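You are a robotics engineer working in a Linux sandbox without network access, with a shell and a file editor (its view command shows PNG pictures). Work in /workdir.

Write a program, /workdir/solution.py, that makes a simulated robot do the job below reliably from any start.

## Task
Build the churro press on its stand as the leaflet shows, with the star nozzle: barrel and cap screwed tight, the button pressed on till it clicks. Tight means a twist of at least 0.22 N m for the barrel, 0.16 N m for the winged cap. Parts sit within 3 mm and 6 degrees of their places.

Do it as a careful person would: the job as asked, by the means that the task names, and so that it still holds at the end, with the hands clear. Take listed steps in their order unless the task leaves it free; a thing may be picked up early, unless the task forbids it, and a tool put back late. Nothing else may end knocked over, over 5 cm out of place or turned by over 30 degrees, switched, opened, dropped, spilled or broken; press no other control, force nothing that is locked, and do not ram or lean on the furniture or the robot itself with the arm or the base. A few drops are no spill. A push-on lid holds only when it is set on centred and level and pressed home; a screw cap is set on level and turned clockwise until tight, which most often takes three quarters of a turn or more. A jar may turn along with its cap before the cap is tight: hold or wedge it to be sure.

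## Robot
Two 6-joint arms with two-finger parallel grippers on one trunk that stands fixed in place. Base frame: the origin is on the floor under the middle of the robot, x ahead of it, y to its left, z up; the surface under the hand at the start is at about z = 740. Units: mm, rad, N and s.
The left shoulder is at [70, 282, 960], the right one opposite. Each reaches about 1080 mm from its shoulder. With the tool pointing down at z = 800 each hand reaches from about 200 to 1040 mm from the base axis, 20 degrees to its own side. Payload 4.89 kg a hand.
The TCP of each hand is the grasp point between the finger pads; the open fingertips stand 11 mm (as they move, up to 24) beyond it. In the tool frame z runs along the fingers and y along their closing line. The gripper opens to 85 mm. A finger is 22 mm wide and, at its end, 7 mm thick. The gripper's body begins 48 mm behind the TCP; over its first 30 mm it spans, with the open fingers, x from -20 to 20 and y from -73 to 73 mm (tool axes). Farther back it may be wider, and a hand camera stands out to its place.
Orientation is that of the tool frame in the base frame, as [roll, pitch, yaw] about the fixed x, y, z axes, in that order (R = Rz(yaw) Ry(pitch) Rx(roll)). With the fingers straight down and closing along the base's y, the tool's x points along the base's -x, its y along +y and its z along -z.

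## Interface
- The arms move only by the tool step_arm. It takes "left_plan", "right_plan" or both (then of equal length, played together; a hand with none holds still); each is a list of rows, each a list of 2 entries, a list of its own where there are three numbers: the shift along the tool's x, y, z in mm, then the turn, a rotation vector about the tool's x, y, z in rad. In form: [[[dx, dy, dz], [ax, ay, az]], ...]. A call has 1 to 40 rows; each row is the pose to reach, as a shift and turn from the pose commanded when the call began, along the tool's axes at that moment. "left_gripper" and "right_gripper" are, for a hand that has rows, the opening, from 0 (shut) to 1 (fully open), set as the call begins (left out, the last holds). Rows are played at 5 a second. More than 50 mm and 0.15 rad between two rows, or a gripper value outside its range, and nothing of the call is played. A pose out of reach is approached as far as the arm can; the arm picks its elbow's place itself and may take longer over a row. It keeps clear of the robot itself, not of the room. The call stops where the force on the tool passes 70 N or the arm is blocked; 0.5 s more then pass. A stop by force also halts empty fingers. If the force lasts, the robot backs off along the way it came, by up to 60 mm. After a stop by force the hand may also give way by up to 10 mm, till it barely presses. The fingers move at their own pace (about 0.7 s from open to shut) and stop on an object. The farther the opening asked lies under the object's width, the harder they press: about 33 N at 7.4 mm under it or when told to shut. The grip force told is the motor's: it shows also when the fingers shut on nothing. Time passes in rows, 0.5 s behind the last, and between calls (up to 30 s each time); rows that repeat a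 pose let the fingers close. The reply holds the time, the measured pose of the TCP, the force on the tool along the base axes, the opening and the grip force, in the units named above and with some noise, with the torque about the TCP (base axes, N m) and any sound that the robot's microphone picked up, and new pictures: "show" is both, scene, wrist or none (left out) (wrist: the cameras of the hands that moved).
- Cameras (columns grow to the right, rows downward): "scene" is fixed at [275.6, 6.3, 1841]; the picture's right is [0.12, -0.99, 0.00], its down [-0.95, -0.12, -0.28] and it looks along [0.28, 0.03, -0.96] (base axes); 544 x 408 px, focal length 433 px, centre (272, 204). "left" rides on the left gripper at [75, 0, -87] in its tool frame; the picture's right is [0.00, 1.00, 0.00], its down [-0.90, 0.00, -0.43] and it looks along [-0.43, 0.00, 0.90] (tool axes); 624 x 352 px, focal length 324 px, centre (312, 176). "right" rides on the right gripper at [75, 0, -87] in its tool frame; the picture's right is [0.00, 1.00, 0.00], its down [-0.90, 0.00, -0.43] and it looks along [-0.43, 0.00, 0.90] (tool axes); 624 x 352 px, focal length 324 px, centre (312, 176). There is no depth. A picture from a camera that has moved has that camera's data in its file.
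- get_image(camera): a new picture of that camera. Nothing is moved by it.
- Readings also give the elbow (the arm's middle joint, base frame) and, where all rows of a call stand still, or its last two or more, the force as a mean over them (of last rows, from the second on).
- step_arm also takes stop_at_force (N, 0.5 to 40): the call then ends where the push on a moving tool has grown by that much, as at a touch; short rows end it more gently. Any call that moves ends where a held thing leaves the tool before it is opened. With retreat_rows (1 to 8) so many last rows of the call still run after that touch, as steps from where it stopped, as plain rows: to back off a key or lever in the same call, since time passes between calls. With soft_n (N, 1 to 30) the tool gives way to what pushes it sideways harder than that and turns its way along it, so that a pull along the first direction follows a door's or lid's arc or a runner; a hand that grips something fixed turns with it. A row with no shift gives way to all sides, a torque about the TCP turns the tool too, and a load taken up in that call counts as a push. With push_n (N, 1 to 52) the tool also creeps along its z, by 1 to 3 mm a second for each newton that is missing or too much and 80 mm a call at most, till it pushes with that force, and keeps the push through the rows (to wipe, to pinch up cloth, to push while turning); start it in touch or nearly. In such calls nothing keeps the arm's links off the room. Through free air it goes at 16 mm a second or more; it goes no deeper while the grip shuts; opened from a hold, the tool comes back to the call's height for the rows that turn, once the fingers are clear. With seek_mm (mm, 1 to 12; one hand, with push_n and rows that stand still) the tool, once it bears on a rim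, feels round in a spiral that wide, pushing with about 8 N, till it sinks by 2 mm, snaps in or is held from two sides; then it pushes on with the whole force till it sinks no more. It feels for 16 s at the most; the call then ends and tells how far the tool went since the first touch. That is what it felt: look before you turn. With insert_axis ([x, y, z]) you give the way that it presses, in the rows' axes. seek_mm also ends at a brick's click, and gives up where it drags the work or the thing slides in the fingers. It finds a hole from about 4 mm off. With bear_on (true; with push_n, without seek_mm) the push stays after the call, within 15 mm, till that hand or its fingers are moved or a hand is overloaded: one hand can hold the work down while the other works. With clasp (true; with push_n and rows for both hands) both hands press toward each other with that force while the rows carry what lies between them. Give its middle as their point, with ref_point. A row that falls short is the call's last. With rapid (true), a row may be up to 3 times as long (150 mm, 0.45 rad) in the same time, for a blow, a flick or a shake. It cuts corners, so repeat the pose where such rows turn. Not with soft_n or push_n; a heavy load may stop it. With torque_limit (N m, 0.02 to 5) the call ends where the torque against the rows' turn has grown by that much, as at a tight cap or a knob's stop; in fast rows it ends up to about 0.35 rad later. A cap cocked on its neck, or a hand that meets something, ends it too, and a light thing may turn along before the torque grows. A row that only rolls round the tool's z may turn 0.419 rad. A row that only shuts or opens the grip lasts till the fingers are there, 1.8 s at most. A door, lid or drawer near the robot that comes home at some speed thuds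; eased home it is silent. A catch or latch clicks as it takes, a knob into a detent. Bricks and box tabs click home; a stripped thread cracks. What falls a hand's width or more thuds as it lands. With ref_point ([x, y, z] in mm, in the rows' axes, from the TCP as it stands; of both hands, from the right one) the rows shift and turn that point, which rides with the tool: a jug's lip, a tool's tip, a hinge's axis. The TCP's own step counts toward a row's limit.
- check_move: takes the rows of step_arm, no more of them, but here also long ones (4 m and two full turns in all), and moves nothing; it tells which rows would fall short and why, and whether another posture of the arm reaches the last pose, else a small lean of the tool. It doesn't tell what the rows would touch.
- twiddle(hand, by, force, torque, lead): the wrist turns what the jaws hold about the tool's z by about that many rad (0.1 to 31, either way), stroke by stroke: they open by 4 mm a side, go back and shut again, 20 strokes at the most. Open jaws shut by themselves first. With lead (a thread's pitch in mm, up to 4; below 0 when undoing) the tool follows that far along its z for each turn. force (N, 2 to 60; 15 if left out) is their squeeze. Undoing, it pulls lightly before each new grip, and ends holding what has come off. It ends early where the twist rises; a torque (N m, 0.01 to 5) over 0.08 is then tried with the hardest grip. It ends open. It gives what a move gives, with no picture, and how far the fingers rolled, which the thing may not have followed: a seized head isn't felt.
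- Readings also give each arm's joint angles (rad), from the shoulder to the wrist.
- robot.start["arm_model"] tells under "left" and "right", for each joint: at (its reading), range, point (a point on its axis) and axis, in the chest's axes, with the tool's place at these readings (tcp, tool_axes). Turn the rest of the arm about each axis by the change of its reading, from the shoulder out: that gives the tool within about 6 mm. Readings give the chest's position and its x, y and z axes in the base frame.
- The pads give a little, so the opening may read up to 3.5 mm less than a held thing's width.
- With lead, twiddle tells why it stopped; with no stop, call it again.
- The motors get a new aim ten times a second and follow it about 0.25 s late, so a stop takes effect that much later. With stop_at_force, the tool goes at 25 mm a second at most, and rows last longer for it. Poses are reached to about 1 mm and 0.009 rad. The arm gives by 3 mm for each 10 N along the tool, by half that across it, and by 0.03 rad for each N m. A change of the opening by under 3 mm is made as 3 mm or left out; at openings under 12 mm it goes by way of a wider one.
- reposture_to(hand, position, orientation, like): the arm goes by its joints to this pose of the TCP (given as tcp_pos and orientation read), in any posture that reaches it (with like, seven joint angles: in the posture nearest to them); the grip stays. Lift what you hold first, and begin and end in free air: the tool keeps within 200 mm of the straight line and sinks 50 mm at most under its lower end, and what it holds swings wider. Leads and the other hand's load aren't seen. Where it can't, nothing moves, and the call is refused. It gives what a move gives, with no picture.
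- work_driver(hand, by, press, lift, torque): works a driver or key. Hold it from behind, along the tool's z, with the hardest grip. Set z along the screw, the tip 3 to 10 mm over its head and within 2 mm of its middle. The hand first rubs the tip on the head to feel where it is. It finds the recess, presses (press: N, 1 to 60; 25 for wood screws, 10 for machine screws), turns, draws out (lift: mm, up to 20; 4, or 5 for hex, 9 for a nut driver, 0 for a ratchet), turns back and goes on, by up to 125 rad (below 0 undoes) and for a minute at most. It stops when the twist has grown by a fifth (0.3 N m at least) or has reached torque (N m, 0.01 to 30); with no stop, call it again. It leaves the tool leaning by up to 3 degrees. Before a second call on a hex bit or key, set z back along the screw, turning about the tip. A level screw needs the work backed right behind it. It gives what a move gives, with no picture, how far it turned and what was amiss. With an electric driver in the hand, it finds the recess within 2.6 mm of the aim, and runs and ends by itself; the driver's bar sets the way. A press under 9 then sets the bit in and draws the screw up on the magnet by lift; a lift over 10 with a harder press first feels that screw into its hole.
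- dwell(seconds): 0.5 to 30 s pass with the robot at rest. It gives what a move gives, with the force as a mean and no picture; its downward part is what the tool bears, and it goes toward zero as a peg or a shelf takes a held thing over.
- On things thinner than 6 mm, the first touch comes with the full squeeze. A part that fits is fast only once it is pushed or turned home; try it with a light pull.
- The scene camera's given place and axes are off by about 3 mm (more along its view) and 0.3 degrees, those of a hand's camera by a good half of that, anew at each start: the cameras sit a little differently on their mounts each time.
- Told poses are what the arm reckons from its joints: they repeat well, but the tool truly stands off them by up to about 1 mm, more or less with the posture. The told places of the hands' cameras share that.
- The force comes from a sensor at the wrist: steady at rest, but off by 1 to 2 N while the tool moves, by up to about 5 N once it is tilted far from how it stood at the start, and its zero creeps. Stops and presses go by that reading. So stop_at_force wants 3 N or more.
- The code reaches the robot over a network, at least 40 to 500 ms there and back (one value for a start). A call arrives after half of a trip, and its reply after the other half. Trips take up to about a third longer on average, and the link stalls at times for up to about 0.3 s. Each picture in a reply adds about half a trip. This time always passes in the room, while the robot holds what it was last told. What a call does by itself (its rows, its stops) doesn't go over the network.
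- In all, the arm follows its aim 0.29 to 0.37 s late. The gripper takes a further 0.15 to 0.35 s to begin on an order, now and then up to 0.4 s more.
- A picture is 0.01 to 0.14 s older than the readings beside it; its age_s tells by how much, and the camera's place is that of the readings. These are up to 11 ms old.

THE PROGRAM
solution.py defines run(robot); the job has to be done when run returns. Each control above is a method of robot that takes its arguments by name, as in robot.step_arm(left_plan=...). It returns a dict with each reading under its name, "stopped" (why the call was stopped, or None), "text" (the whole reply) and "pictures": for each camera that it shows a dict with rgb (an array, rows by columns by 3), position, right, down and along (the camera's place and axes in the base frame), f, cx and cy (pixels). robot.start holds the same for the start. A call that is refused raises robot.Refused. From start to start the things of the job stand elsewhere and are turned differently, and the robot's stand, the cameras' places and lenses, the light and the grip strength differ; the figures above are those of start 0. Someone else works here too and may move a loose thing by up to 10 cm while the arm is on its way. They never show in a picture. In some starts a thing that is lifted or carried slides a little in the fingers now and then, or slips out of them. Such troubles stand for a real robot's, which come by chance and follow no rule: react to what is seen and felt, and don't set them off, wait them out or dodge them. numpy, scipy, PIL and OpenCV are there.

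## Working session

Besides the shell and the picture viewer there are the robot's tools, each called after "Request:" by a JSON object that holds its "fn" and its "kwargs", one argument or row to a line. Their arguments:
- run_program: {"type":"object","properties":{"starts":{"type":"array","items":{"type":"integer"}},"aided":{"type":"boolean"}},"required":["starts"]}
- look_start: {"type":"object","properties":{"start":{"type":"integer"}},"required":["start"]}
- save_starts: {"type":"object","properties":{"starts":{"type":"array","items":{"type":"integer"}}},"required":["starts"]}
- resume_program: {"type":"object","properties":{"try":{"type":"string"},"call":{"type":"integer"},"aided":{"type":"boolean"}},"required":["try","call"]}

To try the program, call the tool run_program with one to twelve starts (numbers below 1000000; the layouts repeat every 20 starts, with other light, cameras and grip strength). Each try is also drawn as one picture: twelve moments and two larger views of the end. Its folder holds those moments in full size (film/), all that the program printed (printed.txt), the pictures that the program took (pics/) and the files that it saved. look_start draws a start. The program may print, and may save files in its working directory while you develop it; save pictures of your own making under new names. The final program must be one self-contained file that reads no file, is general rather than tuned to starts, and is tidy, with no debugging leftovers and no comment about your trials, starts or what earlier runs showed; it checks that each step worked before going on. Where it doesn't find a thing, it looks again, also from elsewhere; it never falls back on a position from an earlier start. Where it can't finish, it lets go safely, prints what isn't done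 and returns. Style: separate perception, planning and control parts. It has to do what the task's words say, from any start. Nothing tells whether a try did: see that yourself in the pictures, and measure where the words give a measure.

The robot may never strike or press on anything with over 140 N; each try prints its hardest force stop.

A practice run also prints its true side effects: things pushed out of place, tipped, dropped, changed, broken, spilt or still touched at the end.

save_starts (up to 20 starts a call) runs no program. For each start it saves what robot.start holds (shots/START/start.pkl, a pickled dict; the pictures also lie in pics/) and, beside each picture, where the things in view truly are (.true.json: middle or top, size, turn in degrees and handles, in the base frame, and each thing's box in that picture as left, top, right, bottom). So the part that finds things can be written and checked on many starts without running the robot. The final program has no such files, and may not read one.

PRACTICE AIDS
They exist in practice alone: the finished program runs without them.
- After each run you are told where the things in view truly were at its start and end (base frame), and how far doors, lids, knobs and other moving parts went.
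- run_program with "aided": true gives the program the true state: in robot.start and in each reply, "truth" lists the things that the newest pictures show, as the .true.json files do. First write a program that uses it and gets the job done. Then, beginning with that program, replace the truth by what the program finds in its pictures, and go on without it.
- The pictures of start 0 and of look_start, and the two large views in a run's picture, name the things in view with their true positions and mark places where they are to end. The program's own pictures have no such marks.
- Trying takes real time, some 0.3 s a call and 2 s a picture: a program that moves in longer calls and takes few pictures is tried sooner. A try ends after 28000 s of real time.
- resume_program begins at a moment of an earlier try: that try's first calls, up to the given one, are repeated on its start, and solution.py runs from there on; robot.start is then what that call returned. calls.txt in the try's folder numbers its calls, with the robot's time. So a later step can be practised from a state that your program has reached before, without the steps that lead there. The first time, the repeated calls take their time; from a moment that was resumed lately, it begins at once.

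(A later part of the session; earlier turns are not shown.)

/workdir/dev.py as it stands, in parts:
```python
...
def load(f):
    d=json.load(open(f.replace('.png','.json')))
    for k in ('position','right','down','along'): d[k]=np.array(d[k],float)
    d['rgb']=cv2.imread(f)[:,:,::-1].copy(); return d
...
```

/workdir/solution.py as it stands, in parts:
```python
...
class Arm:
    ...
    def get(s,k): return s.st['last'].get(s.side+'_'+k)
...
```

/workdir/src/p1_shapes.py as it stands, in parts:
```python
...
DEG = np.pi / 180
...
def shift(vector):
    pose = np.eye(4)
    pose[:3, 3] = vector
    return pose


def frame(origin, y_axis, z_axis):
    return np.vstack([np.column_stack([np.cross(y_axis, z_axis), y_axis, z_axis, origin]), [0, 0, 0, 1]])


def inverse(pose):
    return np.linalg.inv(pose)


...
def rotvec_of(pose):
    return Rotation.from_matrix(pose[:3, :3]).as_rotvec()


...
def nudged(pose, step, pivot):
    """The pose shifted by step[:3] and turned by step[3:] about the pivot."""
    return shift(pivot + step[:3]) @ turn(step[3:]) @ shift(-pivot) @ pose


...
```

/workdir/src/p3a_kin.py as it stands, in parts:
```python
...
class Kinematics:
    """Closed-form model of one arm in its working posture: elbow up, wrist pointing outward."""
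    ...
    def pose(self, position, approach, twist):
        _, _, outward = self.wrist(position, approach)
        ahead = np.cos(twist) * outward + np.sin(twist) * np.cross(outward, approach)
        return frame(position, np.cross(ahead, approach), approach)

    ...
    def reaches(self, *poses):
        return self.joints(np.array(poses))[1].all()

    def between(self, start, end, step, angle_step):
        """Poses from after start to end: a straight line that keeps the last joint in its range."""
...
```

```bash
cd /workdir && ls && cat src/p1_shapes.py && cat src/p3a_kin.py
```

```text
dev.py
explore.py
last.sh
lib0.py
mont.py
pics
runs
shots
solution.py
src
start0
tmp
"""Build the churro press on its stand, in the order of the leaflet.

Units are mm, rad, N and N m. A pose is a 4 x 4 matrix. The frame of a part has its origin in
the middle of the part's underside and its z pointing up, as the part sits in the finished press.

The file has five sections: shapes, perception, planning, control and the job itself.
"""
from dataclasses import dataclass, field
from itertools import product

import cv2
import numpy as np
from scipy import ndimage
from scipy.spatial.transform import Rotation

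# ======================================================================================
# Shapes: poses, solids, and the models of the parts and of the hand
# ======================================================================================

X, Y, Z = np.eye(3)
DEG = np.pi / 180
TABLE_GUESS = 740.0


def unit(v):
    return v / np.maximum(np.linalg.norm(v, axis=-1, keepdims=True), 1e-9)


def wrap(angle, period=2 * np.pi):
    return (angle + period / 2) % period - period / 2


def turn(rotvec):
    """The pose that turns about the origin by a rotation vector."""
    pose = np.eye(4)
    pose[:3, :3] = cv2.Rodrigues(np.asarray(rotvec, float))[0]
    return pose


def shift(vector):
    pose = np.eye(4)
    pose[:3, 3] = vector
    return pose


def frame(origin, y_axis, z_axis):
    return np.vstack([np.column_stack([np.cross(y_axis, z_axis), y_axis, z_axis, origin]), [0, 0, 0, 1]])


def inverse(pose):
    return np.linalg.inv(pose)


def place(pose, points):
    return np.asarray(points, float) @ pose[:3, :3].T + pose[:3, 3]


def rotvec_of(pose):
    return Rotation.from_matrix(pose[:3, :3]).as_rotvec()


def yaw_of(pose):
    return np.arctan2(pose[1, 0], pose[0, 0])


def tilt_of(pose):
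    return np.arccos(np.clip(pose[2, 2], -1, 1))


def upright(position, yaw=0.0):
    return shift(position) @ turn(Z * yaw)


def nudged(pose, step, pivot):
    """The pose shifted by step[:3] and turned by step[3:] about the pivot."""
    return shift(pivot + step[:3]) @ turn(step[3:]) @ shift(-pivot) @ pose


def line_samples(a, b, spacing):
    """Points along a line that keep off its ends, with the line's direction at each."""
    count = max(1, int(np.linalg.norm(b - a) / spacing))
    points = a + np.outer((np.arange(count) + 0.5) / count, b - a)
    return points, np.tile(unit(b - a), (count, 1))


class Round:
    """A cylinder along z or, with another top radius, a cut cone."""

    def __init__(self, radius, low, high, colour=None, top_radius=None):
        self.radii = (radius, radius if top_radius is None else top_radius)
        self.low, self.high, self.colour = low, high, colour
        self.corners = np.vstack([self.rim(end, 24)[0] for end in (0, 1)])

    def rim(self, end, count):
        a = np.arange(count) * 2 * np.pi / count
        r, z = self.radii[end], (self.low, self.high)[end]
        return (np.column_stack([r * np.cos(a), r * np.sin(a), np.full(count, z)]),
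                np.column_stack([-np.sin(a), np.cos(a), np.zeros(count)]))

    def distance(self, p):
        side = np.hypot(p[..., 0], p[..., 1]) - np.interp(p[..., 2], (self.low, self.high), self.radii)
        return side_and_ends(side, p[..., 2], self.low, self.high)

    def edges(self, spacing):
        return [self.rim(end, max(16, int(2 * np.pi * self.radii[end] / spacing))) for end in (0, 1)]

    def outline(self, eye, spacing):
        """The two lines along which the side turns away from an eye."""
        reach, radius = np.hypot(eye[0], eye[1]), self.radii[0]
        if reach < radius + 1 or self.radii[1] != radius:
            return []
        angles = np.arctan2(eye[1], eye[0]) + np.array([-1, 1]) * np.arccos(radius / reach)
        feet = radius * np.column_stack([np.cos(angles), np.sin(angles), [0, 0]])
        return [line_samples(f + self.low * Z, f + self.high * Z, spacing) for f in feet]


class Prism:
    """A convex, anticlockwise polygon drawn out along z."""

    def __init__(self, polygon, low, high, colour=None):
        self.base = np.column_stack([polygon, np.zeros(len(polygon))])
        self.low, self.high, self.colour = low, high, colour
        self.normals = unit(np.cross(np.roll(self.base, -1, 0) - self.base, Z))
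        self.offsets = (self.normals * self.base).sum(1)
        self.corners = np.vstack([self.base + low * Z, self.base + high * Z])

    def distance(self, p):
        return side_and_ends((p @ self.normals.T - self.offsets).max(-1), p[..., 2], self.low, self.high)

    def edges(self, spacing):
        low, high = np.split(self.corners, 2)
        pairs = [*zip(low, np.roll(low, 1, 0)), *zip(high, np.roll(high, 1, 0)), *zip(low, high)]
        return [line_samples(a, b, spacing) for a, b in pairs]

    def outline(self, eye, spacing):
        return []


def side_and_ends(side, z, low, high):
    ends = np.maximum(low - z, z - high)
    return np.where((side > 0) & (ends > 0), np.hypot(side, ends), np.maximum(side, ends))


def polygon(sides, across_flats, low, high, colour=None, phase=0.0):
    """A regular prism, one flat of which faces along x."""
    a = phase + (np.arange(sides) + 0.5) * 2 * np.pi / sides
    radius = across_flats / 2 / np.cos(np.pi / sides)
    return Prism(radius * np.column_stack([np.cos(a), np.sin(a)]), low, high, colour)


def block(length, width, low, high, colour=None):
    return Prism(np.array([[1, 1], [-1, 1], [-1, -1], [1, -1]]) * [length / 2, width / 2], low, high, colour)


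class Part:
    """A rigid thing: solids less holes. `period` is the turn about z after which it looks the
    same (0 for a round thing). `rests` are the poses in which it can lie on a level surface."""

    def __init__(self, name, solids, holes=(), period=0.0, tips=(), spacing=3.0):
        self.name, self.solids, self.holes = name, solids, holes
        self.period, self.spacing = period, spacing
        self.corners = np.vstack([s.corners for s in solids])
        self.middle = (self.corners.min(0) + self.corners.max(0)) / 2
        self.radius = np.linalg.norm(self.corners - self.middle, axis=1).max()
        self.height = self.corners[:, 2].max()
        self.rests = [shift(-Z * place(turn(t), self.corners)[:, 2].min()) @ turn(t) for t in (np.zeros(3), *tips)]
        self.edge_points, self.edge_directions = self.on_surface(lambda s: s.edges(spacing))

    def on_surface(self, samples_of):
        """Samples of every solid and hole, without those that are buried or cut away."""
        points, directions = [np.empty((0, 3))], [np.empty((0, 3))]
        for shape in (*self.solids, *self.holes):
            rivals = [s for s in (self.holes if shape in self.holes else (*self.solids, *self.holes)) if s is not shape]
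            for p, d in samples_of(shape):
                probe = np.column_stack([p[:, :2], np.clip(p[:, 2], shape.low + 0.05, shape.high - 0.05)])
                keep = np.all([s.distance(probe) > -0.01 for s in rivals] + [np.ones(len(p), bool)], 0)
                points.append(p[keep])
                directions.append(d[keep])
        return np.vstack(points), np.vstack(directions)

    def distance(self, p):
        """Signed distance of points in the part's frame from its surface."""
        d = np.min([s.distance(p) for s in self.solids], 0)
        for hole in self.holes:
            d = np.maximum(d, -hole.distance(p))
        return d

    def edges_from(self, eye):
        """Points and directions of all edges and outlines, hidden or not, for an eye."""
        points, directions = self.on_surface(lambda s: s.outline(eye, self.spacing))
        return np.vstack([self.edge_points, points]), np.vstack([self.edge_directions, directions])


ON_SIDE, OVER = Y * np.pi / 2, Y * np.pi


def nozzle(name, colour, holes, period):
    return Part(name, [Round(23, 0, 10, colour)], holes, period, tips=[ON_SIDE], spacing=2.5)


STAND = Part("stand", [Round(70, 0, 14, "black"), Round(70, 14, 16, "black", 68), polygon(6, 70, 16, 26, "black")],
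             [polygon(6, 59, 16, 26)], period=60 * DEG, spacing=4.0)
RING = Part("nozzle ring", [polygon(6, 56, 0, 28, "red")], [Round(24, 4, 28), Round(15, 0, 4)],
            period=60 * DEG, tips=[OVER, ON_SIDE])
STAR = nozzle("star nozzle", "yellow", [polygon(3, 10.5, 0, 10, phase=a) for a in (0, np.pi)], 60 * DEG)
SEAL = Part("seal", [Round(23, 0, 5, "white")], [Round(17.5, 0, 5)])
BARREL = Part("barrel", [Round(23.5, 0, 104, "steel"), Round(23.5, 104, 112, "red"), Round(23.5, 112, 130, "steel")],
              [Round(21, 0, 130)], tips=[ON_SIDE, OVER], spacing=4.0)
PLUNGER = Part("plunger", [Round(20, 0, 14, "black"), Round(5.5, 14, 168, "steel"), Round(4, 168, 194, "steel")],
               tips=[Y * 95 * DEG])
CAP = Part("winged cap", [Round(27.5, 0, 18, "red"), block(116, 16, 10, 17, "red")],
           [Round(6.6, 12, 18), Round(24, 0, 12)], period=np.pi, tips=[OVER, X * np.pi / 2])
HANDLE = Part("wooden handle", [block(104, 24, 0, 16, "wood")], [Round(4.7, 0, 16)],
              period=np.pi, tips=[X * np.pi / 2])
BUTTON = Part("button", [Round(12, 0, 12, "black"), Round(12, 12, 16, "black", 8)], [Round(4.3, 0, 10)],
              tips=[OVER, ON_SIDE], spacing=1.5)
SEAL_REST = Part("seal rest", [block(68, 12, 0, 12, "wood")], period=np.pi)
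ROUND_NOZZLE = nozzle("round nozzle", "green", [Round(6, 0, 10)], 0.0)
SQUARE_NOZZLE = nozzle("square nozzle", "blue", [polygon(4, 11, 0, 10)], 90 * DEG)

# The leaflet is a board that leans back over a flat foot; its frame lies on the board's face.
LEAFLET_LEAN = 35 * DEG
LEAFLET = Part("leaflet", [block(420, 322, -2, 0, "white")], period=2 * np.pi, spacing=8.0)
LEAFLET.rests = [shift([0, 0, 161 * np.cos(LEAFLET_LEAN)]) @ turn(X * (np.pi / 2 - LEAFLET_LEAN))]

PRESS = (STAND, RING, STAR, SEAL, BARREL, PLUNGER, CAP, HANDLE, BUTTON)
BYSTANDERS = (SEAL_REST, ROUND_NOZZLE, SQUARE_NOZZLE)
# Height of each part's underside over the table in the finished press.
SEAT = {STAND: 0, RING: 16, STAR: 20, SEAL: 30, BARREL: 35, PLUNGER: 35, CAP: 153, HANDLE: 203, BUTTON: 219}

FULL_GAP = 85.0
PALM = 48.0  # the gripper's body begins this far behind the TCP
CAMERA_IN_TOOL = frame([75, 0, -87], np.array([-0.903, 0, -0.4297]), np.array([-0.4297, 0, 0.903]))


def fingertip(gap):
    """How far the fingertips, which move on an arc, stand beyond the TCP."""
    return np.sqrt(57.15 ** 2 - (gap / 2 - 4.9) ** 2) - 32.5


def finger_pieces(gap):
    """Convex pieces of the fingers and their links, each as 8 corners in the tool frame."""
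    tip, face = fingertip(gap), gap / 2
    sections = [  # half width along x, then the (y, z) corners
        (11, [(face, tip), (face + 7.5, tip), (face + 7.5, tip - 38), (face, tip - 38)]),
        (11, [(face + 7, tip - 6), (face + 14, tip - 6), (face + 14, tip - 42), (face + 7, tip - 42)]),
        (15, [(face + 1, tip - 38), (face + 32, tip - 42), (face + 32, tip - 56), (face + 1, tip - 52)]),
        (20, [(face + 1, tip - 42), (face + 14, tip - 46), (24, -84), (4, -70)]),
        (9, [(face + 18, tip - 44), (face + 32, tip - 44), (68, tip - 100), (40, tip - 100)])]
    return [np.array([(x, side * y, z) for x in (-half, half) for y, z in corners])
            for side in (-1, 1) for half, corners in sections]


def body_pieces():
    """The gripper's body and the camera, in the same form as the finger pieces."""
    sections = [((-20, 20), [(-24, -PALM), (24, -PALM), (43, -100), (-43, -100)]),
                ((62, 99), [(-19, -80), (19, -80), (19, -116), (-19, -116)])]
    return [np.array([(x, y, z) for x in xs for y, z in corners]) for xs, corners in sections]


# ======================================================================================
# Planning: reach, clearance, paths and grasps
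# ======================================================================================

class Kinematics:
    """Closed-form model of one arm in its working posture: elbow up, wrist pointing outward."""
    TWIST_LIMIT = 168 * DEG
    STRETCH_MARGIN = 10.0

    def __init__(self, model, chest):
        point, axis = np.array(model["point"]) + chest, np.array(model["axis"])

        def span(a, b):
            return np.linalg.norm(np.cross(point[b] - point[a], axis[1]))

        self.base = point[0]
        self.upper, self.fore = span(1, 3), span(3, 4)
        self.side_offset = (point[6] - point[0]) @ axis[1]
        self.wrist_offset = abs((point[6] - point[5]) @ axis[5])
        self.tool_length = abs((np.array(model["tcp"]) + chest - point[5]) @ axis[6])

    def wrist(self, position, approach):
        """The wrist's middle, the normal of the arm's plane and the wrist's outward axis."""
        middle = position - self.tool_length * approach
        out = middle - self.base
        radius = np.maximum(np.hypot(out[..., 0], out[..., 1]), abs(self.side_offset) + 1)
        azimuth = np.arctan2(out[..., 1], out[..., 0]) - np.arcsin(self.side_offset / radius)
        normal = np.stack([-np.sin(azimuth), np.cos(azimuth), np.zeros_like(azimuth)], -1)
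        return middle, normal, unit(np.cross(approach, normal))

    def twist(self, poses):
        """Angle of the last joint, anticlockwise from behind the tool; 0 with the camera inward."""
        _, _, outward = self.wrist(poses[..., :3, 3], poses[..., :3, 2])
        return np.arctan2((outward * poses[..., :3, 1]).sum(-1) * -1, -(outward * poses[..., :3, 0]).sum(-1))

    def pose(self, position, approach, twist):
        _, _, outward = self.wrist(position, approach)
        ahead = np.cos(twist) * outward + np.sin(twist) * np.cross(outward, approach)
        return frame(position, np.cross(ahead, approach), approach)

    def joints(self, poses):
        """Places of the elbow and the three wrist joints, and whether each pose is in reach."""
        approach = poses[:, :3, 2]
        third, normal, outward = self.wrist(poses[:, :3, 3], approach)
        second = third - self.wrist_offset * outward
        first = second - self.side_offset * normal
        stretch = np.linalg.norm(first - self.base, axis=1)
        along = unit(first - self.base)
        foot = (self.upper ** 2 - self.fore ** 2 + stretch ** 2) / (2 * stretch)
        rise = np.sqrt(np.maximum(self.upper ** 2 - foot ** 2, 0))
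        elbow = self.base + along * foot[:, None] + np.cross(along, normal) * rise[:, None]
        ahead = (np.cross(normal, Z) * (first - self.base)).sum(1)
        reached = ((stretch < self.upper + self.fore - self.STRETCH_MARGIN) & (ahead > 120)
                   & (np.abs((approach * normal).sum(1)) < 0.92) & (np.abs(self.twist(poses)) < self.TWIST_LIMIT))
        return (elbow, first, second, third), reached

    def reaches(self, *poses):
        return self.joints(np.array(poses))[1].all()

    def between(self, start, end, step, angle_step):
        """Poses from after start to end: a straight line that keeps the last joint in its range."""
        twists = self.twist(start), self.twist(end)
        swing = np.arccos(np.clip(start[:3, 2] @ end[:3, 2], -1, 1))
        count = int(np.ceil(max(np.linalg.norm(end[:3, 3] - start[:3, 3]) / step, swing / angle_step, 1e-6)))
        while True:
            poses = [self.pose(start[:3, 3] * (1 - s) + end[:3, 3] * s, unit(start[:3, 2] * (1 - s) + end[:3, 2] * s),
                               twists[0] * (1 - s) + twists[1] * s) for s in np.arange(count + 1) / count]
            cosine = min((np.trace(a[:3, :3].T @ b[:3, :3]) - 1) / 2 for a, b in zip(poses, poses[1:]))
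            excess = np.arccos(np.clip(cosine, -1, 1)) / angle_step
            if excess <= 1:
                return poses[1:]
            count = int(count * excess) + 1
```

```bash
cd /workdir && cat lib0.py && cat dev.py && cat mont.py && cat last.sh && ls runs && cat shots/0/pics/*scene.true.json | head -c 5000
```

```text
import numpy as np, cv2, pickle
from scipy.spatial.transform import Rotation as Rot
np.set_printoptions(precision=2,suppress=True,linewidth=160)
def rpy(o): return Rot.from_euler('xyz',o).as_matrix()
def rz(a): return Rot.from_rotvec([0,0,a]).as_matrix()
def rv(v): return Rot.from_rotvec(v).as_matrix()
DOWN=np.diag([-1.,1.,-1.])
STD=('t','left_','right_','chest','left joints','right joints')
def extra(o): return ' | '.join(l for l in o['text'].split('\n') if not (l.startswith(STD[1:]) or l.startswith('t:')))
class Arm:
    def __init__(s,robot,side,st):
        s.r=robot; s.side=side; s.st=st; s.sync()
    def sync(s): s.cp,s.cR=s.p,s.R
    @property
    def p(s): return np.array(s.st['last'][s.side+'_tcp_pos'],float)
    @property
    def R(s): return rpy(s.st['last'][s.side+'_orientation'])
    def get(s,k): return s.st['last'].get(s.side+'_'+k)
    def log(s,o,tag,p=None,R=None):
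        s.st['last']=o; s.st['n']=s.st.get('n',0)+1
        e='' if p is None else f" e{(s.p-p).round(1)}"
        f=s.get('mean force') or s.get('wrist_force')
        x=extra(o).replace('the force on the tool changed by as much as was asked','F').replace("; the commanded pose now lies on the row's line, as far along as the tool got",'')
        yaw=np.degrees(np.arctan2(-s.R[1,0],-s.R[0,0]))
        if tag: print(f"{s.st['n']} {s.side[0]} {tag} {s.p} y{yaw:.0f}{e} F{np.array(f).round(1)} Mz{s.get('wrist_torque')[2]} g{s.get('finger_gap')}/{s.get('grasp_force')} {x}")
        return o
    def rows(s,p,R,step=45,astep=0.13,hold=0):
        d=s.cR.T@(np.array(p)-s.cp); w=Rot.from_matrix(s.cR.T@R).as_rotvec()
        n=max(1,int(np.ceil(max(np.linalg.norm(d)/step,np.linalg.norm(w)/astep))))
        return [[(d*k/n).tolist(),(w*k/n).tolist()] for k in list(range(1,n+1))+[n]*hold]
    def go(s,p,R=None,grip=None,step=45,astep=0.13,hold=0,tag='',**kw):
        R=s.cR if R is None else R; p=np.array(p,float)
        a={s.side+'_plan':s.rows(p,R,step,astep,hold)}
        if grip is not None: a[s.side+'_gripper']=float(np.clip(grip/85,0,1))
        o=s.r.step_arm(**a,**kw); s.log(o,tag or ('stop' if o['stopped'] else ''),p,R)
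        if o['stopped'] or 'push_n' in kw: s.sync()
        else:
            s.cp=s.p+np.clip(p-s.p,-0.6,0.6); s.cR=rv(np.clip(Rot.from_matrix(R@s.R.T).as_rotvec(),-.005,.005))@s.R
        return o
    def raw(s,rows,grip=None,tag='raw',**kw):
        a={s.side+'_plan':rows}
        if grip is not None: a[s.side+'_gripper']=float(np.clip(grip/85,0,1))
        return s.log(s.r.step_arm(**a,**kw),tag)
    def grip(s,g,n=3,**kw): return s.raw([[[0,0,0],[0,0,0]]]*n,g,tag='grip',**kw)
    def push(s,f,n=5,**kw):
        o=s.raw([[[0,0,0],[0,0,0]]]*n,tag='push',push_n=f,**kw); s.sync(); return o
    def fine(s,p,R=None,n=2,**kw):
        R=s.cR if R is None else R
        for i in range(n):
            o=s.go(p,R,**kw)
            if np.abs(s.p-p).max()<0.6: break
        return o
    def down(s,d,f=4,step=2,**kw):
        return s.go(s.cp-[0,0,d],step=step,hold=0,stop_at_force=f,tag='touch',**kw)
    def up(s,z,**kw): return s.go([s.cp[0],s.cp[1],z],**kw)
    def over(s,xy,z,R,safe=990,**kw):
        if s.cp[2]<safe-1: s.up(safe)
        s.go([xy[0],xy[1],safe],R,**kw); return s.fine([xy[0],xy[1],z],R)
    def tw(s,**kw):
        o=s.log(s.r.twiddle(hand=s.side,**kw),'twiddle'); s.sync(); return o
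def truth(robot,names=None):
    o=robot.get_image(camera='scene')
    T={t['name']:t for t in o['truth']}
    if names: show(o,names)
    return T
def show(o,names):
    for t in o['truth']:
        if any(n in t['name'] for n in names): print('   ',t['name'],t['centre'],t['yaw'],t['tilt'],t['foot_top_z'],{k:v for k,v in t.items() if k not in('name','centre','yaw','tilt','foot_top_z','size')})
def camR(along,right):
    a=np.array(along,float);a/=np.linalg.norm(a);r=np.array(right,float);r-=a*(a@r);r/=np.linalg.norm(r);d=np.cross(a,r)
    C=np.array([[0,1,0],[-0.903,0,-0.4297],[-0.4297,0,0.903]]).T
    return Rot.from_matrix(np.column_stack([r,d,a])@C.T).as_matrix()
CAM=np.array([75,0,-87.])
def ext(g): return 11+np.sqrt(57.15**2-(g/2-4.9)**2)-43.5
def yawR(deg): return rz(np.radians(deg))@DOWN
def wrap(a,m): return (a+m/2)%m-m/2
def see(A,name):
    o=A.r.get_image(camera=A.side)
    for t in o['truth']:
        if t['name']==name: return t
    return truth(A.r)[name]
def approach(A,name,z,safe=990):
    t=truth(A.r).get(name) or A.st['T'][name]
    for i in range(3):
        c=t['centre']; A.over(c,z,A.cR,safe=safe); t=see(A,name)
        if np.hypot(c[0]-t['centre'][0],c[1]-t['centre'][1])<3: break
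    return t
import json,cv2,numpy as np,glob,os
def load(f):
    d=json.load(open(f.replace('.png','.json')))
    for k in ('position','right','down','along'): d[k]=np.array(d[k],float)
    d['rgb']=cv2.imread(f)[:,:,::-1].copy(); return d
def proj(d,P):
    q=np.asarray(P,float)-d['position']; z=q@d['along']
    return np.stack([d['cx']+d['f']*(q@d['right'])/z,d['cy']+d['f']*(q@d['down'])/z],-1)
import sys,cv2,numpy as np
# usage: mont.py out cols scale rot files...
out,cols,sc,rot=sys.argv[1],int(sys.argv[2]),float(sys.argv[3]),int(sys.argv[4])
ims=[]
for f in sys.argv[5:]:
    im=cv2.imread(f)
    if rot: im=im[::-1,::-1].copy()
    im=cv2.resize(im,None,fx=sc,fy=sc,interpolation=cv2.INTER_CUBIC if sc>=1 else cv2.INTER_AREA)
    cv2.putText(im,f.split('/')[-1][:-4],(5,15),0,0.5,(0,255,255),1)
    ims.append(im)
h=max(i.shape[0] for i in ims);w=max(i.shape[1] for i in ims)
ims=[cv2.copyMakeBorder(i,0,h-i.shape[0],0,w-i.shape[1],0) for i in ims]
while len(ims)%cols: ims.append(np.zeros_like(ims[0]))
cv2.imwrite(out,np.vstack([np.hstack(ims[k:k+cols]) for k in range(0,len(ims),cols)]))
#!/bin/bash
# montage of the last run's pictures: last.sh cam cols scale
D=$(ls -d runs/* | tail -1); F=$(ls $D/pics/*_$1.png | grep -v /000_); echo $D $(echo $F | wc -w); python3 mont.py tmp/a.png $2 $3 1 $F
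002_start2
003_start2
004_start2
005_start2
006_start2
007_start2
008_start2
009_start2
010_start2
011_start2
012_start2
013_start2
014_start2
015_start0
{"time_s": 0.0, "things": [{"name": "churro press stand", "centre": [457.0, 86.0, 753.0], "size": [140.0, 140.0, 26.0], "yaw": -74.0, "tilt": 0, "foot_top_z": [740.0, 766.0], "box": [224, 224, 279, 279]}, {"name": "nozzle ring", "centre": [615.0, 151.0, 754.0], "size": [56.0, 65.0, 28.0], "yaw": 43.0, "tilt": 0, "foot_top_z": [740.0, 768.0], "box": [223, 176, 247, 202]}, {"name": "star nozzle", "centre": [799.0, 263.0, 745.0], "size": [46.0, 46.0, 10.0], "yaw": -174.0, "tilt": 0, "foot_top_z": [740.0, 750.0], "box": [196, 114, 213, 131]}, {"name": "white seal", "centre": [594.0, 417.0, 754.0], "size": [46.0, 46.0, 5.0], "yaw": -84.0, "tilt": 0, "foot_top_z": [752.0, 757.0], "box": [125, 184, 143, 193]}, {"name": "plunger", "centre": [781.0, -221.0, 837.0], "size": [40.0, 40.0, 194.0], "yaw": -64.0, "tilt": 0, "foot_top_z": [740.0, 934.0], "box": [373, 113, 400, 146]}, {"name": "wooden handle", "centre": [694.0, 170.0, 748.0], "size": [104.0, 24.0, 16.0], "yaw": 80.0, "tilt": 0, "foot_top_z": [740.0, 756.0], "box": [213, 151, 252, 171]}, {"name": "barrel", "centre": [814.0, -47.0, 764.0], "size": [47.0, 47.0, 130.0], "yaw": -142.0, "tilt": 90, "foot_top_z": [740.0, 787.0], "box": [297, 103, 338, 151]}, {"name": "winged cap", "centre": [607.0, -256.0, 749.0], "size": [116.0, 55.0, 18.0], "yaw": -64.0, "tilt": 0, "foot_top_z": [740.0, 758.0], "box": [369, 199, 412, 221]}, {"name": "black button", "centre": [653.0, 61.0, 748.0], "size": [24.0, 24.0, 16.0], "yaw": 1.0, "tilt": 0, "foot_top_z": [740.0, 756.0], "box": [266, 175, 275, 185]}, {"name": "seal rest", "centre": [594.0, 417.0, 746.0], "size": [12.0, 68.0, 12.0], "yaw":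 -84.0, "tilt": 0, "foot_top_z": [740.0, 752.0], "box": [131, 184, 138, 199]}, {"name": "round nozzle", "centre": [670.0, 310.0, 745.0], "size": [46.0, 46.0, 10.0], "yaw": -90.0, "tilt": 0, "foot_top_z": [740.0, 750.0], "box": [171, 155, 189, 173]}, {"name": "square nozzle", "centre": [750.0, 355.0, 745.0], "size": [46.0, 46.0, 10.0], "yaw": -90.0, "tilt": 0, "foot_top_z": [740.0, 750.0], "box": [160, 127, 178, 143]}]}
```

View /workdir/start0/pics/000_scene.png

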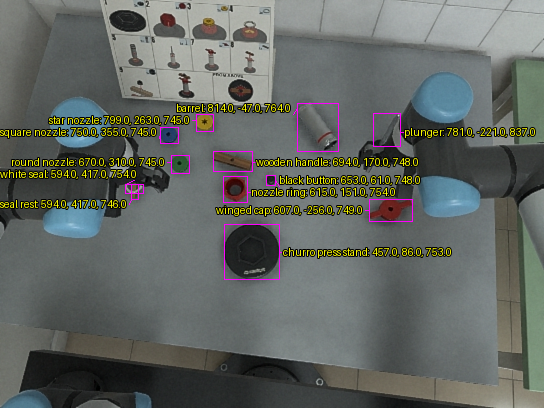

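```bash
cd /workdir && cat explore.py && ls runs/003_start2/pics | head -50 && python3 -c "
import pickle
d=pickle.load(open('shots/0/start.pkl','rb'))
print(d.keys()); print(d['arm_model']); print(d['text'])
"
```

```text
def run(robot):
    st={'last':robot.start}
    L=Arm(robot,'left',st); A=Arm(robot,'right',st)
    A.up(1100); A.go([450,-60,1100],yawR(0)); A.go([450,-60,900])
    L.up(1100); L.go([450,400,1100],yawR(-90))
    R=camR([0,-1,-0.15],[1,0,0]); L.go(np.array([450,330,1060])-R@CAM,R,show='wrist',tag='side')
    A.go(A.cp,yawR(90),show='wrist'); robot.get_image(camera='left')
    A.go(A.cp,yawR(90),grip=0,hold=5); robot.get_image(camera='left')
    A.go([400,-330,900],yawR(0))
    for g in (85,70,56,46,24,8): A.grip(g,5,show='wrist')
000_left.json
000_left.png
000_right.json
000_right.png
000_scene.json
000_scene.png
003_left.json
003_left.png
006_left.json
006_left.png
010_left.json
010_left.png
013_left.json
013_left.png
017_left.json
017_left.png
020_left.json
020_left.png
024_left.json
024_left.png
027_left.json
027_left.png
033_right.json
033_right.png
036_right.json
036_right.png
041_right.json
041_right.png
044_right.json
044_right.png
049_right.json
049_right.png
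052_right.json
052_right.png
057_right.json
057_right.png
060_right.json
060_right.png
065_right.json
065_right.png
068_right.json
068_right.png
071_right.json
071_right.png
073_right.json
073_right.png
dict_keys(['stopped', 'text', 't', 'left_tcp_pos', 'left_orientation', 'left_wrist_force', 'left_wrist_torque', 'left_finger_gap', 'left_grasp_force', 'left_joint angles', 'left_elbow', 'right_tcp_pos', 'right_orientation', 'right_wrist_force', 'right_wrist_torque', 'right_finger_gap', 'right_grasp_force', 'right_joint angles', 'right_elbow', 'chest position', 'chest axes', 'pictures', 'arm_model'])
{'left': {'at': [-0.07086, -0.00925, 0.0, 1.9792, 1.97292, 1.56923, -0.07051], 'range': [[-2.96706, 2.96706], [-1.65806, 1.95477], [0.0, 0.0], [0.03491, 2.86234], [-1.15192, 4.76475], [-2.96706, 2.96706], [-3.05433, 3.05433]], 'point': [[60.0, 420.0, 0.0], [69.8, 282.3, 0.0], [69.8, 282.3, 0.0], [56.6, 412.7, 425.0], [416.9, 438.3, 272.6], [425.9, 311.6, 272.6], [525.9, 318.6, 172.9]], 'axis': [[0.0, 0.0, -1.0], [-0.0708, 0.9975, 0.0], [0.0, 0.0, 0.0], [-0.0708, 0.9975, 0.0], [0.0708, -0.9975, 0.0], [0.9975, 0.0708, 0.0029], [-0.003, 0.0013, 1.0]], 'slides': [False, False, False, False, False, False, False], 'tcp': [526.3, 318.4, 30.9], 'tool_axes': [[-1.0, -0.0003, -0.003], [-0.0003, 1.0, -0.0013], [0.003, -0.0013, -1.0]]}, 'right': {'at': [0.16738, 0.25901, 0.0, 1.61164, 1.87064, 1.5694, 0.1679], 'range': [[-2.96706, 2.96706], [-1.65806, 1.95477], [0.0, 0.0], [0.03491, 2.86234], [-1.15192, 4.76475], [-2.96706, 2.96706], [-3.05433, 3.05433]], 'point': [[60.0, -420.0, 0.0], [37.0, -283.9, 0.0], [37.0, -283.9, 0.0], [166.1, -395.0, 410.8], [535.4, -332.6, 295.1], [514.3, -207.3, 295.1], [612.9, -190.5, 195.1]], 'axis': [[0.0, 0.0, 1.0], [-0.1666, 0.986, 0.0], [0.0, 0.0, 0.0], [-0.1666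, 0.986, 0.0], [0.1666, -0.986, 0.0], [-0.986, -0.1666, -0.0002], [-0.0001, 0.0014, -1.0]], 'slides': [False, False, False, False, False, False, False], 'tcp': [612.9, -190.3, 53.1], 'tool_axes': [[-1.0, 0.0004, 0.0001], [0.0004, 1.0, 0.0014], [-0.0001, 0.0014, -1.0]]}}
t: 0.0
left_tcp_pos: [526.3, 318.6, 991.0]
left_orientation: [-3.14, 0.003, -3.141]
left_wrist_force: [0.0, 0.0, 0.0]
left_wrist_torque: [0.0, 0.0, 0.0]
left_finger_gap: 85.1
left_grasp_force: 0.0
left_joint angles: [-0.072, -0.009, 0.0, 1.979, 1.972, 1.569, -0.07]
left_elbow: [57.0, 412.8, 1385.0]
right_tcp_pos: [612.9, -190.2, 1013.0]
right_orientation: [3.14, 0.0, 3.142]
right_wrist_force: [0.0, 0.0, 0.0]
right_wrist_torque: [0.0, 0.0, 0.0]
right_finger_gap: 85.1
right_grasp_force: 0.0
right_joint angles: [0.168, 0.258, 0.0, 1.611, 1.871, 1.569, 0.168]
right_elbow: [166.0, -395.1, 1370.9]
chest position: [-0.0, -0.1, 960.0]
chest axes: [[1.0, 0.0, 0.0], [0.0, 1.0, 0.0], [0.0, 0.0, 1.0]]
```

```bash
cd /workdir && python3 mont.py tmp/a.png 3 0.8 1 $(ls runs/003_start2/pics/*.png | grep -v /000_ | head -18)
```

```text
(no output)
```

View /workdir/tmp/a.png

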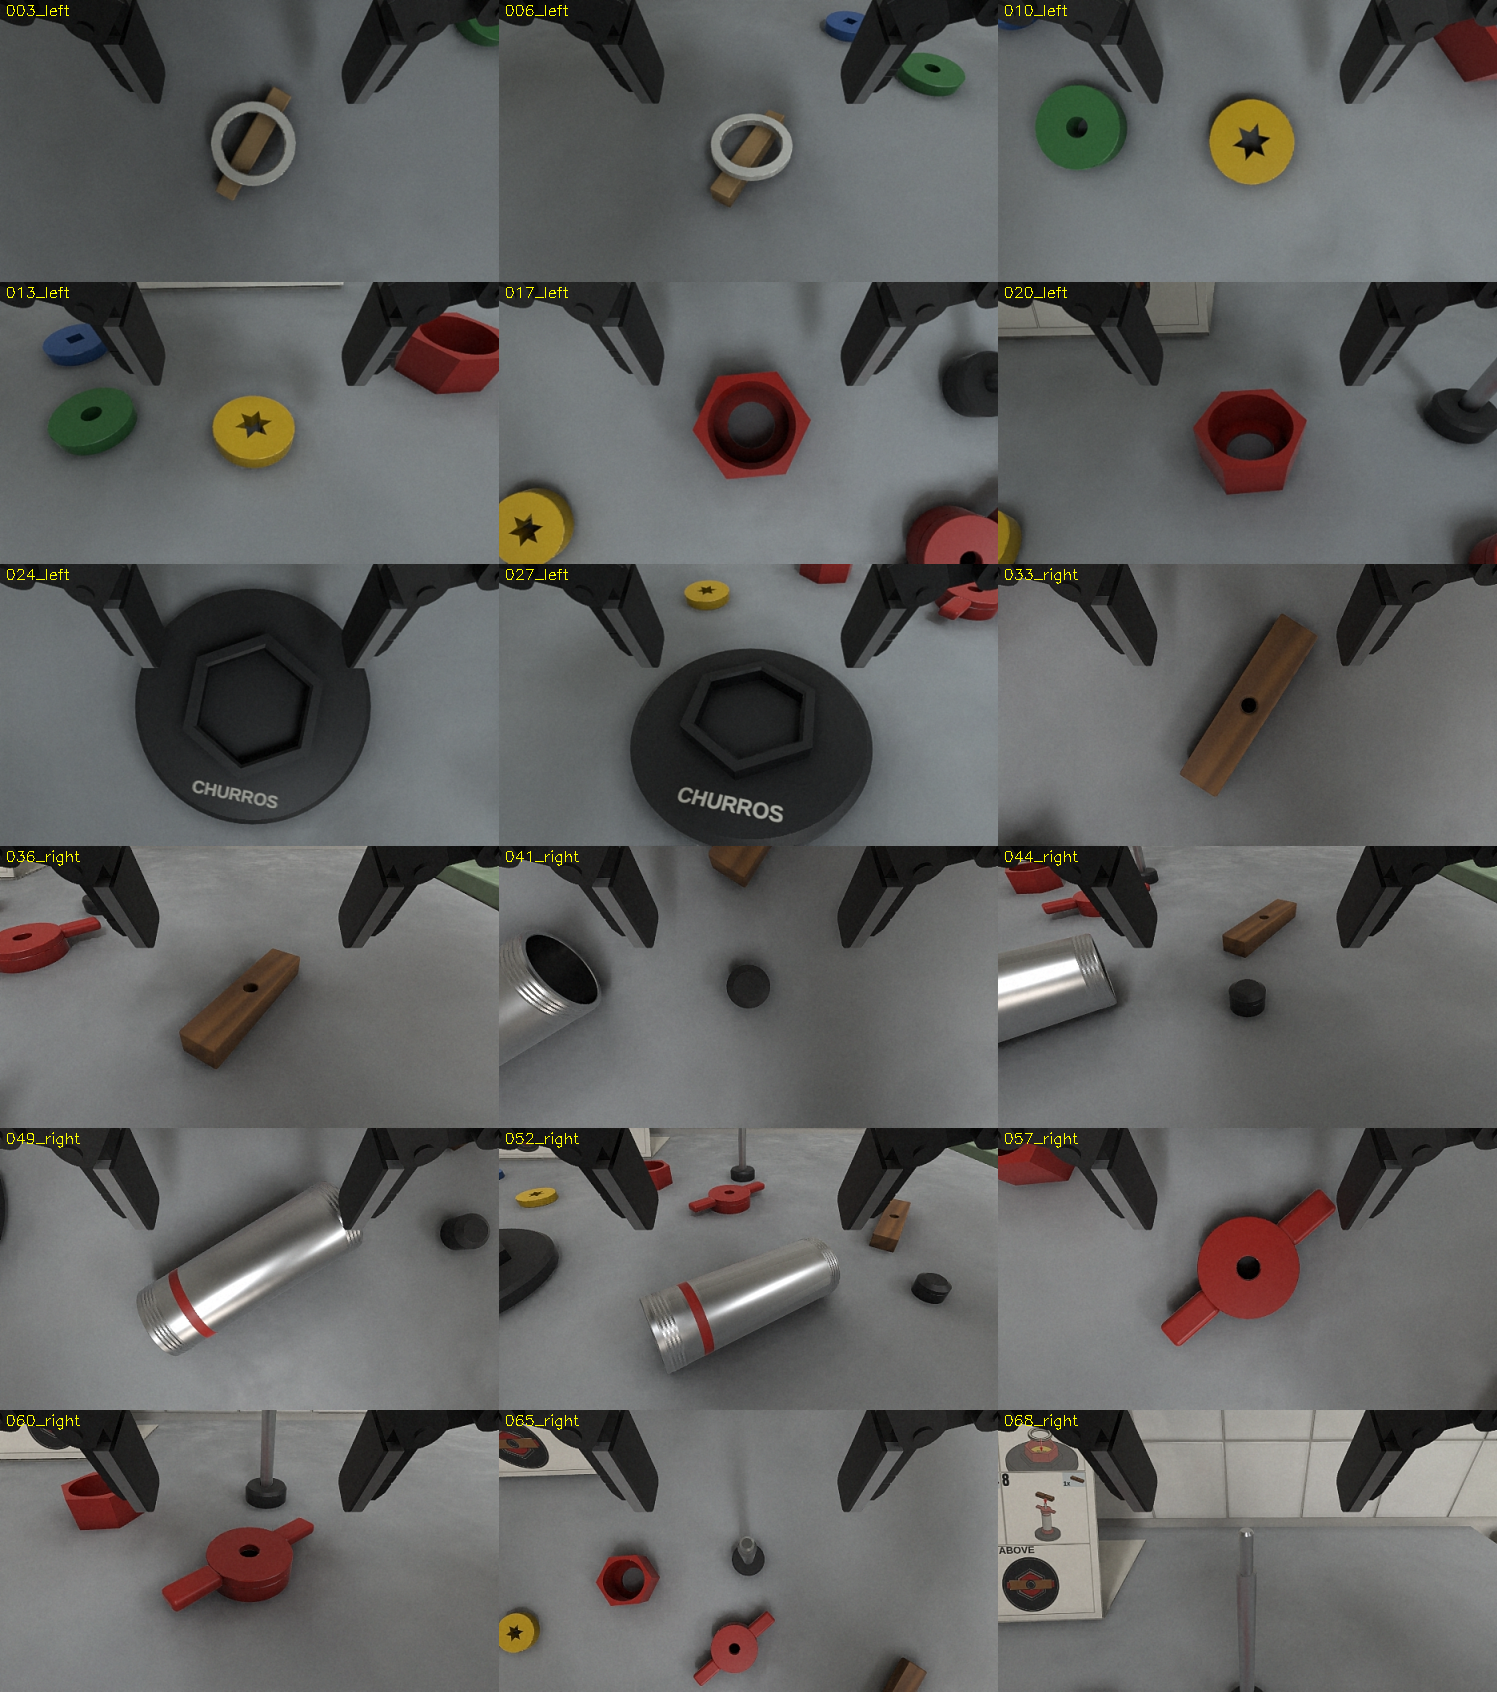

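```bash
cd /workdir && mkdir -p dev && cat > dev/collect.py <<'EOF'

import pickle
class DArm:
    def __init__(s, robot, side):
        s.robot, s.side = robot, side
        s.kin = Kinematics(robot.start["arm_model"][side], np.array(robot.start["chest position"]))
        s.read(robot.start); s.aim = s.pose
    def read(s, r):
        s.reply = r
        s.pose = shift(r[s.side + "_tcp_pos"]); s.pose[:3, :3] = Rotation.from_euler("xyz", r[s.side + "_orientation"]).as_matrix()
        s.gap = r[s.side + "_finger_gap"]
    def play(s, poses, gap=None, **opt):
        for k in range(0, len(poses), 20):
            chunk = poses[k:k + 20]
            rel = [inverse(s.aim) @ p for p in chunk]
            a = {s.side + "_plan": [[r[:3, 3].tolist(), rotvec_of(r).tolist()] for r in rel]}
            if gap is not None: a[s.side + "_gripper"] = gap / 85
            r = s.robot.step_arm(**a, **opt); s.read(r)
            if r["stopped"]:
                s.aim = s.pose; print("stop", r["stopped"]); return r["stopped"]
            lag = np.r_[chunk[-1][:3, 3] - s.pose[:3, 3], rotvec_of(chunk[-1] @ inverse(s.pose))]
            s.aim = nudged(s.pose, np.clip(lag, [-.6] * 3 + [-.005] * 3, [.6] * 3 + [.005] * 3), s.pose[:3, 3])
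    def move(s, pose, step=45, hold=0, **kw):
        p = s.kin.between(s.aim, pose, step, 0.14)
        return s.play(p + [p[-1]] * hold, **kw)
    def up(s, z):
        p = s.aim.copy(); p[2, 3] = z; s.move(p)

def down(x, y, z, heading):
    return frame([x, y, z], np.array([-np.sin(heading), np.cos(heading), 0]), -Z)

def run(robot):
    data = []
    def snap(arm, tag):
        r = robot.get_image(camera=arm.side if arm else "scene")
        cam = arm.side if arm else "scene"
        pic = dict(r["pictures"][cam]); pic["rgb"] = cv2.imencode(".png", pic["rgb"])[1]
        data.append(dict(tag=tag, cam=cam, pic=pic, tool=arm.pose if arm else None, gap=arm.gap if arm else None, truth=r["truth"],
                         keys=list(r.keys())))
        return {t["name"]: t for t in r["truth"]}
    arms = {s: DArm(robot, s) for s in ("left", "right")}
    sign = {"left": 1, "right": -1}
    T = {}
    def park(a): a.up(1100); a.move(down(330, 400 * sign[a.side], 1100, 0))
    for a in arms.values(): park(a)
    T.update(snap(None, "scene"))
    for a in arms.values():
        g = sign[a.side]
        for x, y, h in ((380, 230, 0), (640, 230, 0), (650, 430, -90)):
            a.move(down(x, y * g + 25, 1100, h * g * DEG), hold=1); T.update(snap(a, "survey"))
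        park(a)
    for a in arms.values():
        mine = [n for n, t in T.items() if n not in ("seal rest", "round nozzle", "square nozzle") and "leaflet" not in n and
                ((t["centre"][1] > 0) == (a.side == "left") or n == "churro press stand")]
        for n in mine:
            t = T[n]; c = np.array(t["centre"]); z = t["foot_top_z"][1] + 50
            twists = (-120, 0, 120) if n in ("churro press stand", "nozzle ring") else (0,)
            if not a.kin.reaches(a.kin.pose(np.array([c[0], c[1], 1010]), -Z, 0)): continue
            P = T.get("plunger")
            if P and n != "plunger" and np.hypot(*(np.array(P["centre"]) - c)[:2]) < 135: z = 975
            if c[0] > 800 and c[1] > 0: twists = (0,)
            for k, tw in enumerate(twists):
                if k == 0: a.move(a.kin.pose(np.array([c[0], c[1], 1010]), -Z, tw * DEG))
                a.move(a.kin.pose(np.array([c[0], c[1], z]), -Z, tw * DEG), hold=1)
                T.update(snap(a, "close " + n))
            a.up(1010)
        park(a)
    pickle.dump(data, open("data.pkl", "wb"))
    print(len(data), data[1]["keys"], list(data[1]["pic"].keys()))
EOF
cat src/p1_shapes.py src/p3a_kin.py dev/collect.py > solution.py
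```

```text
(no output)
```

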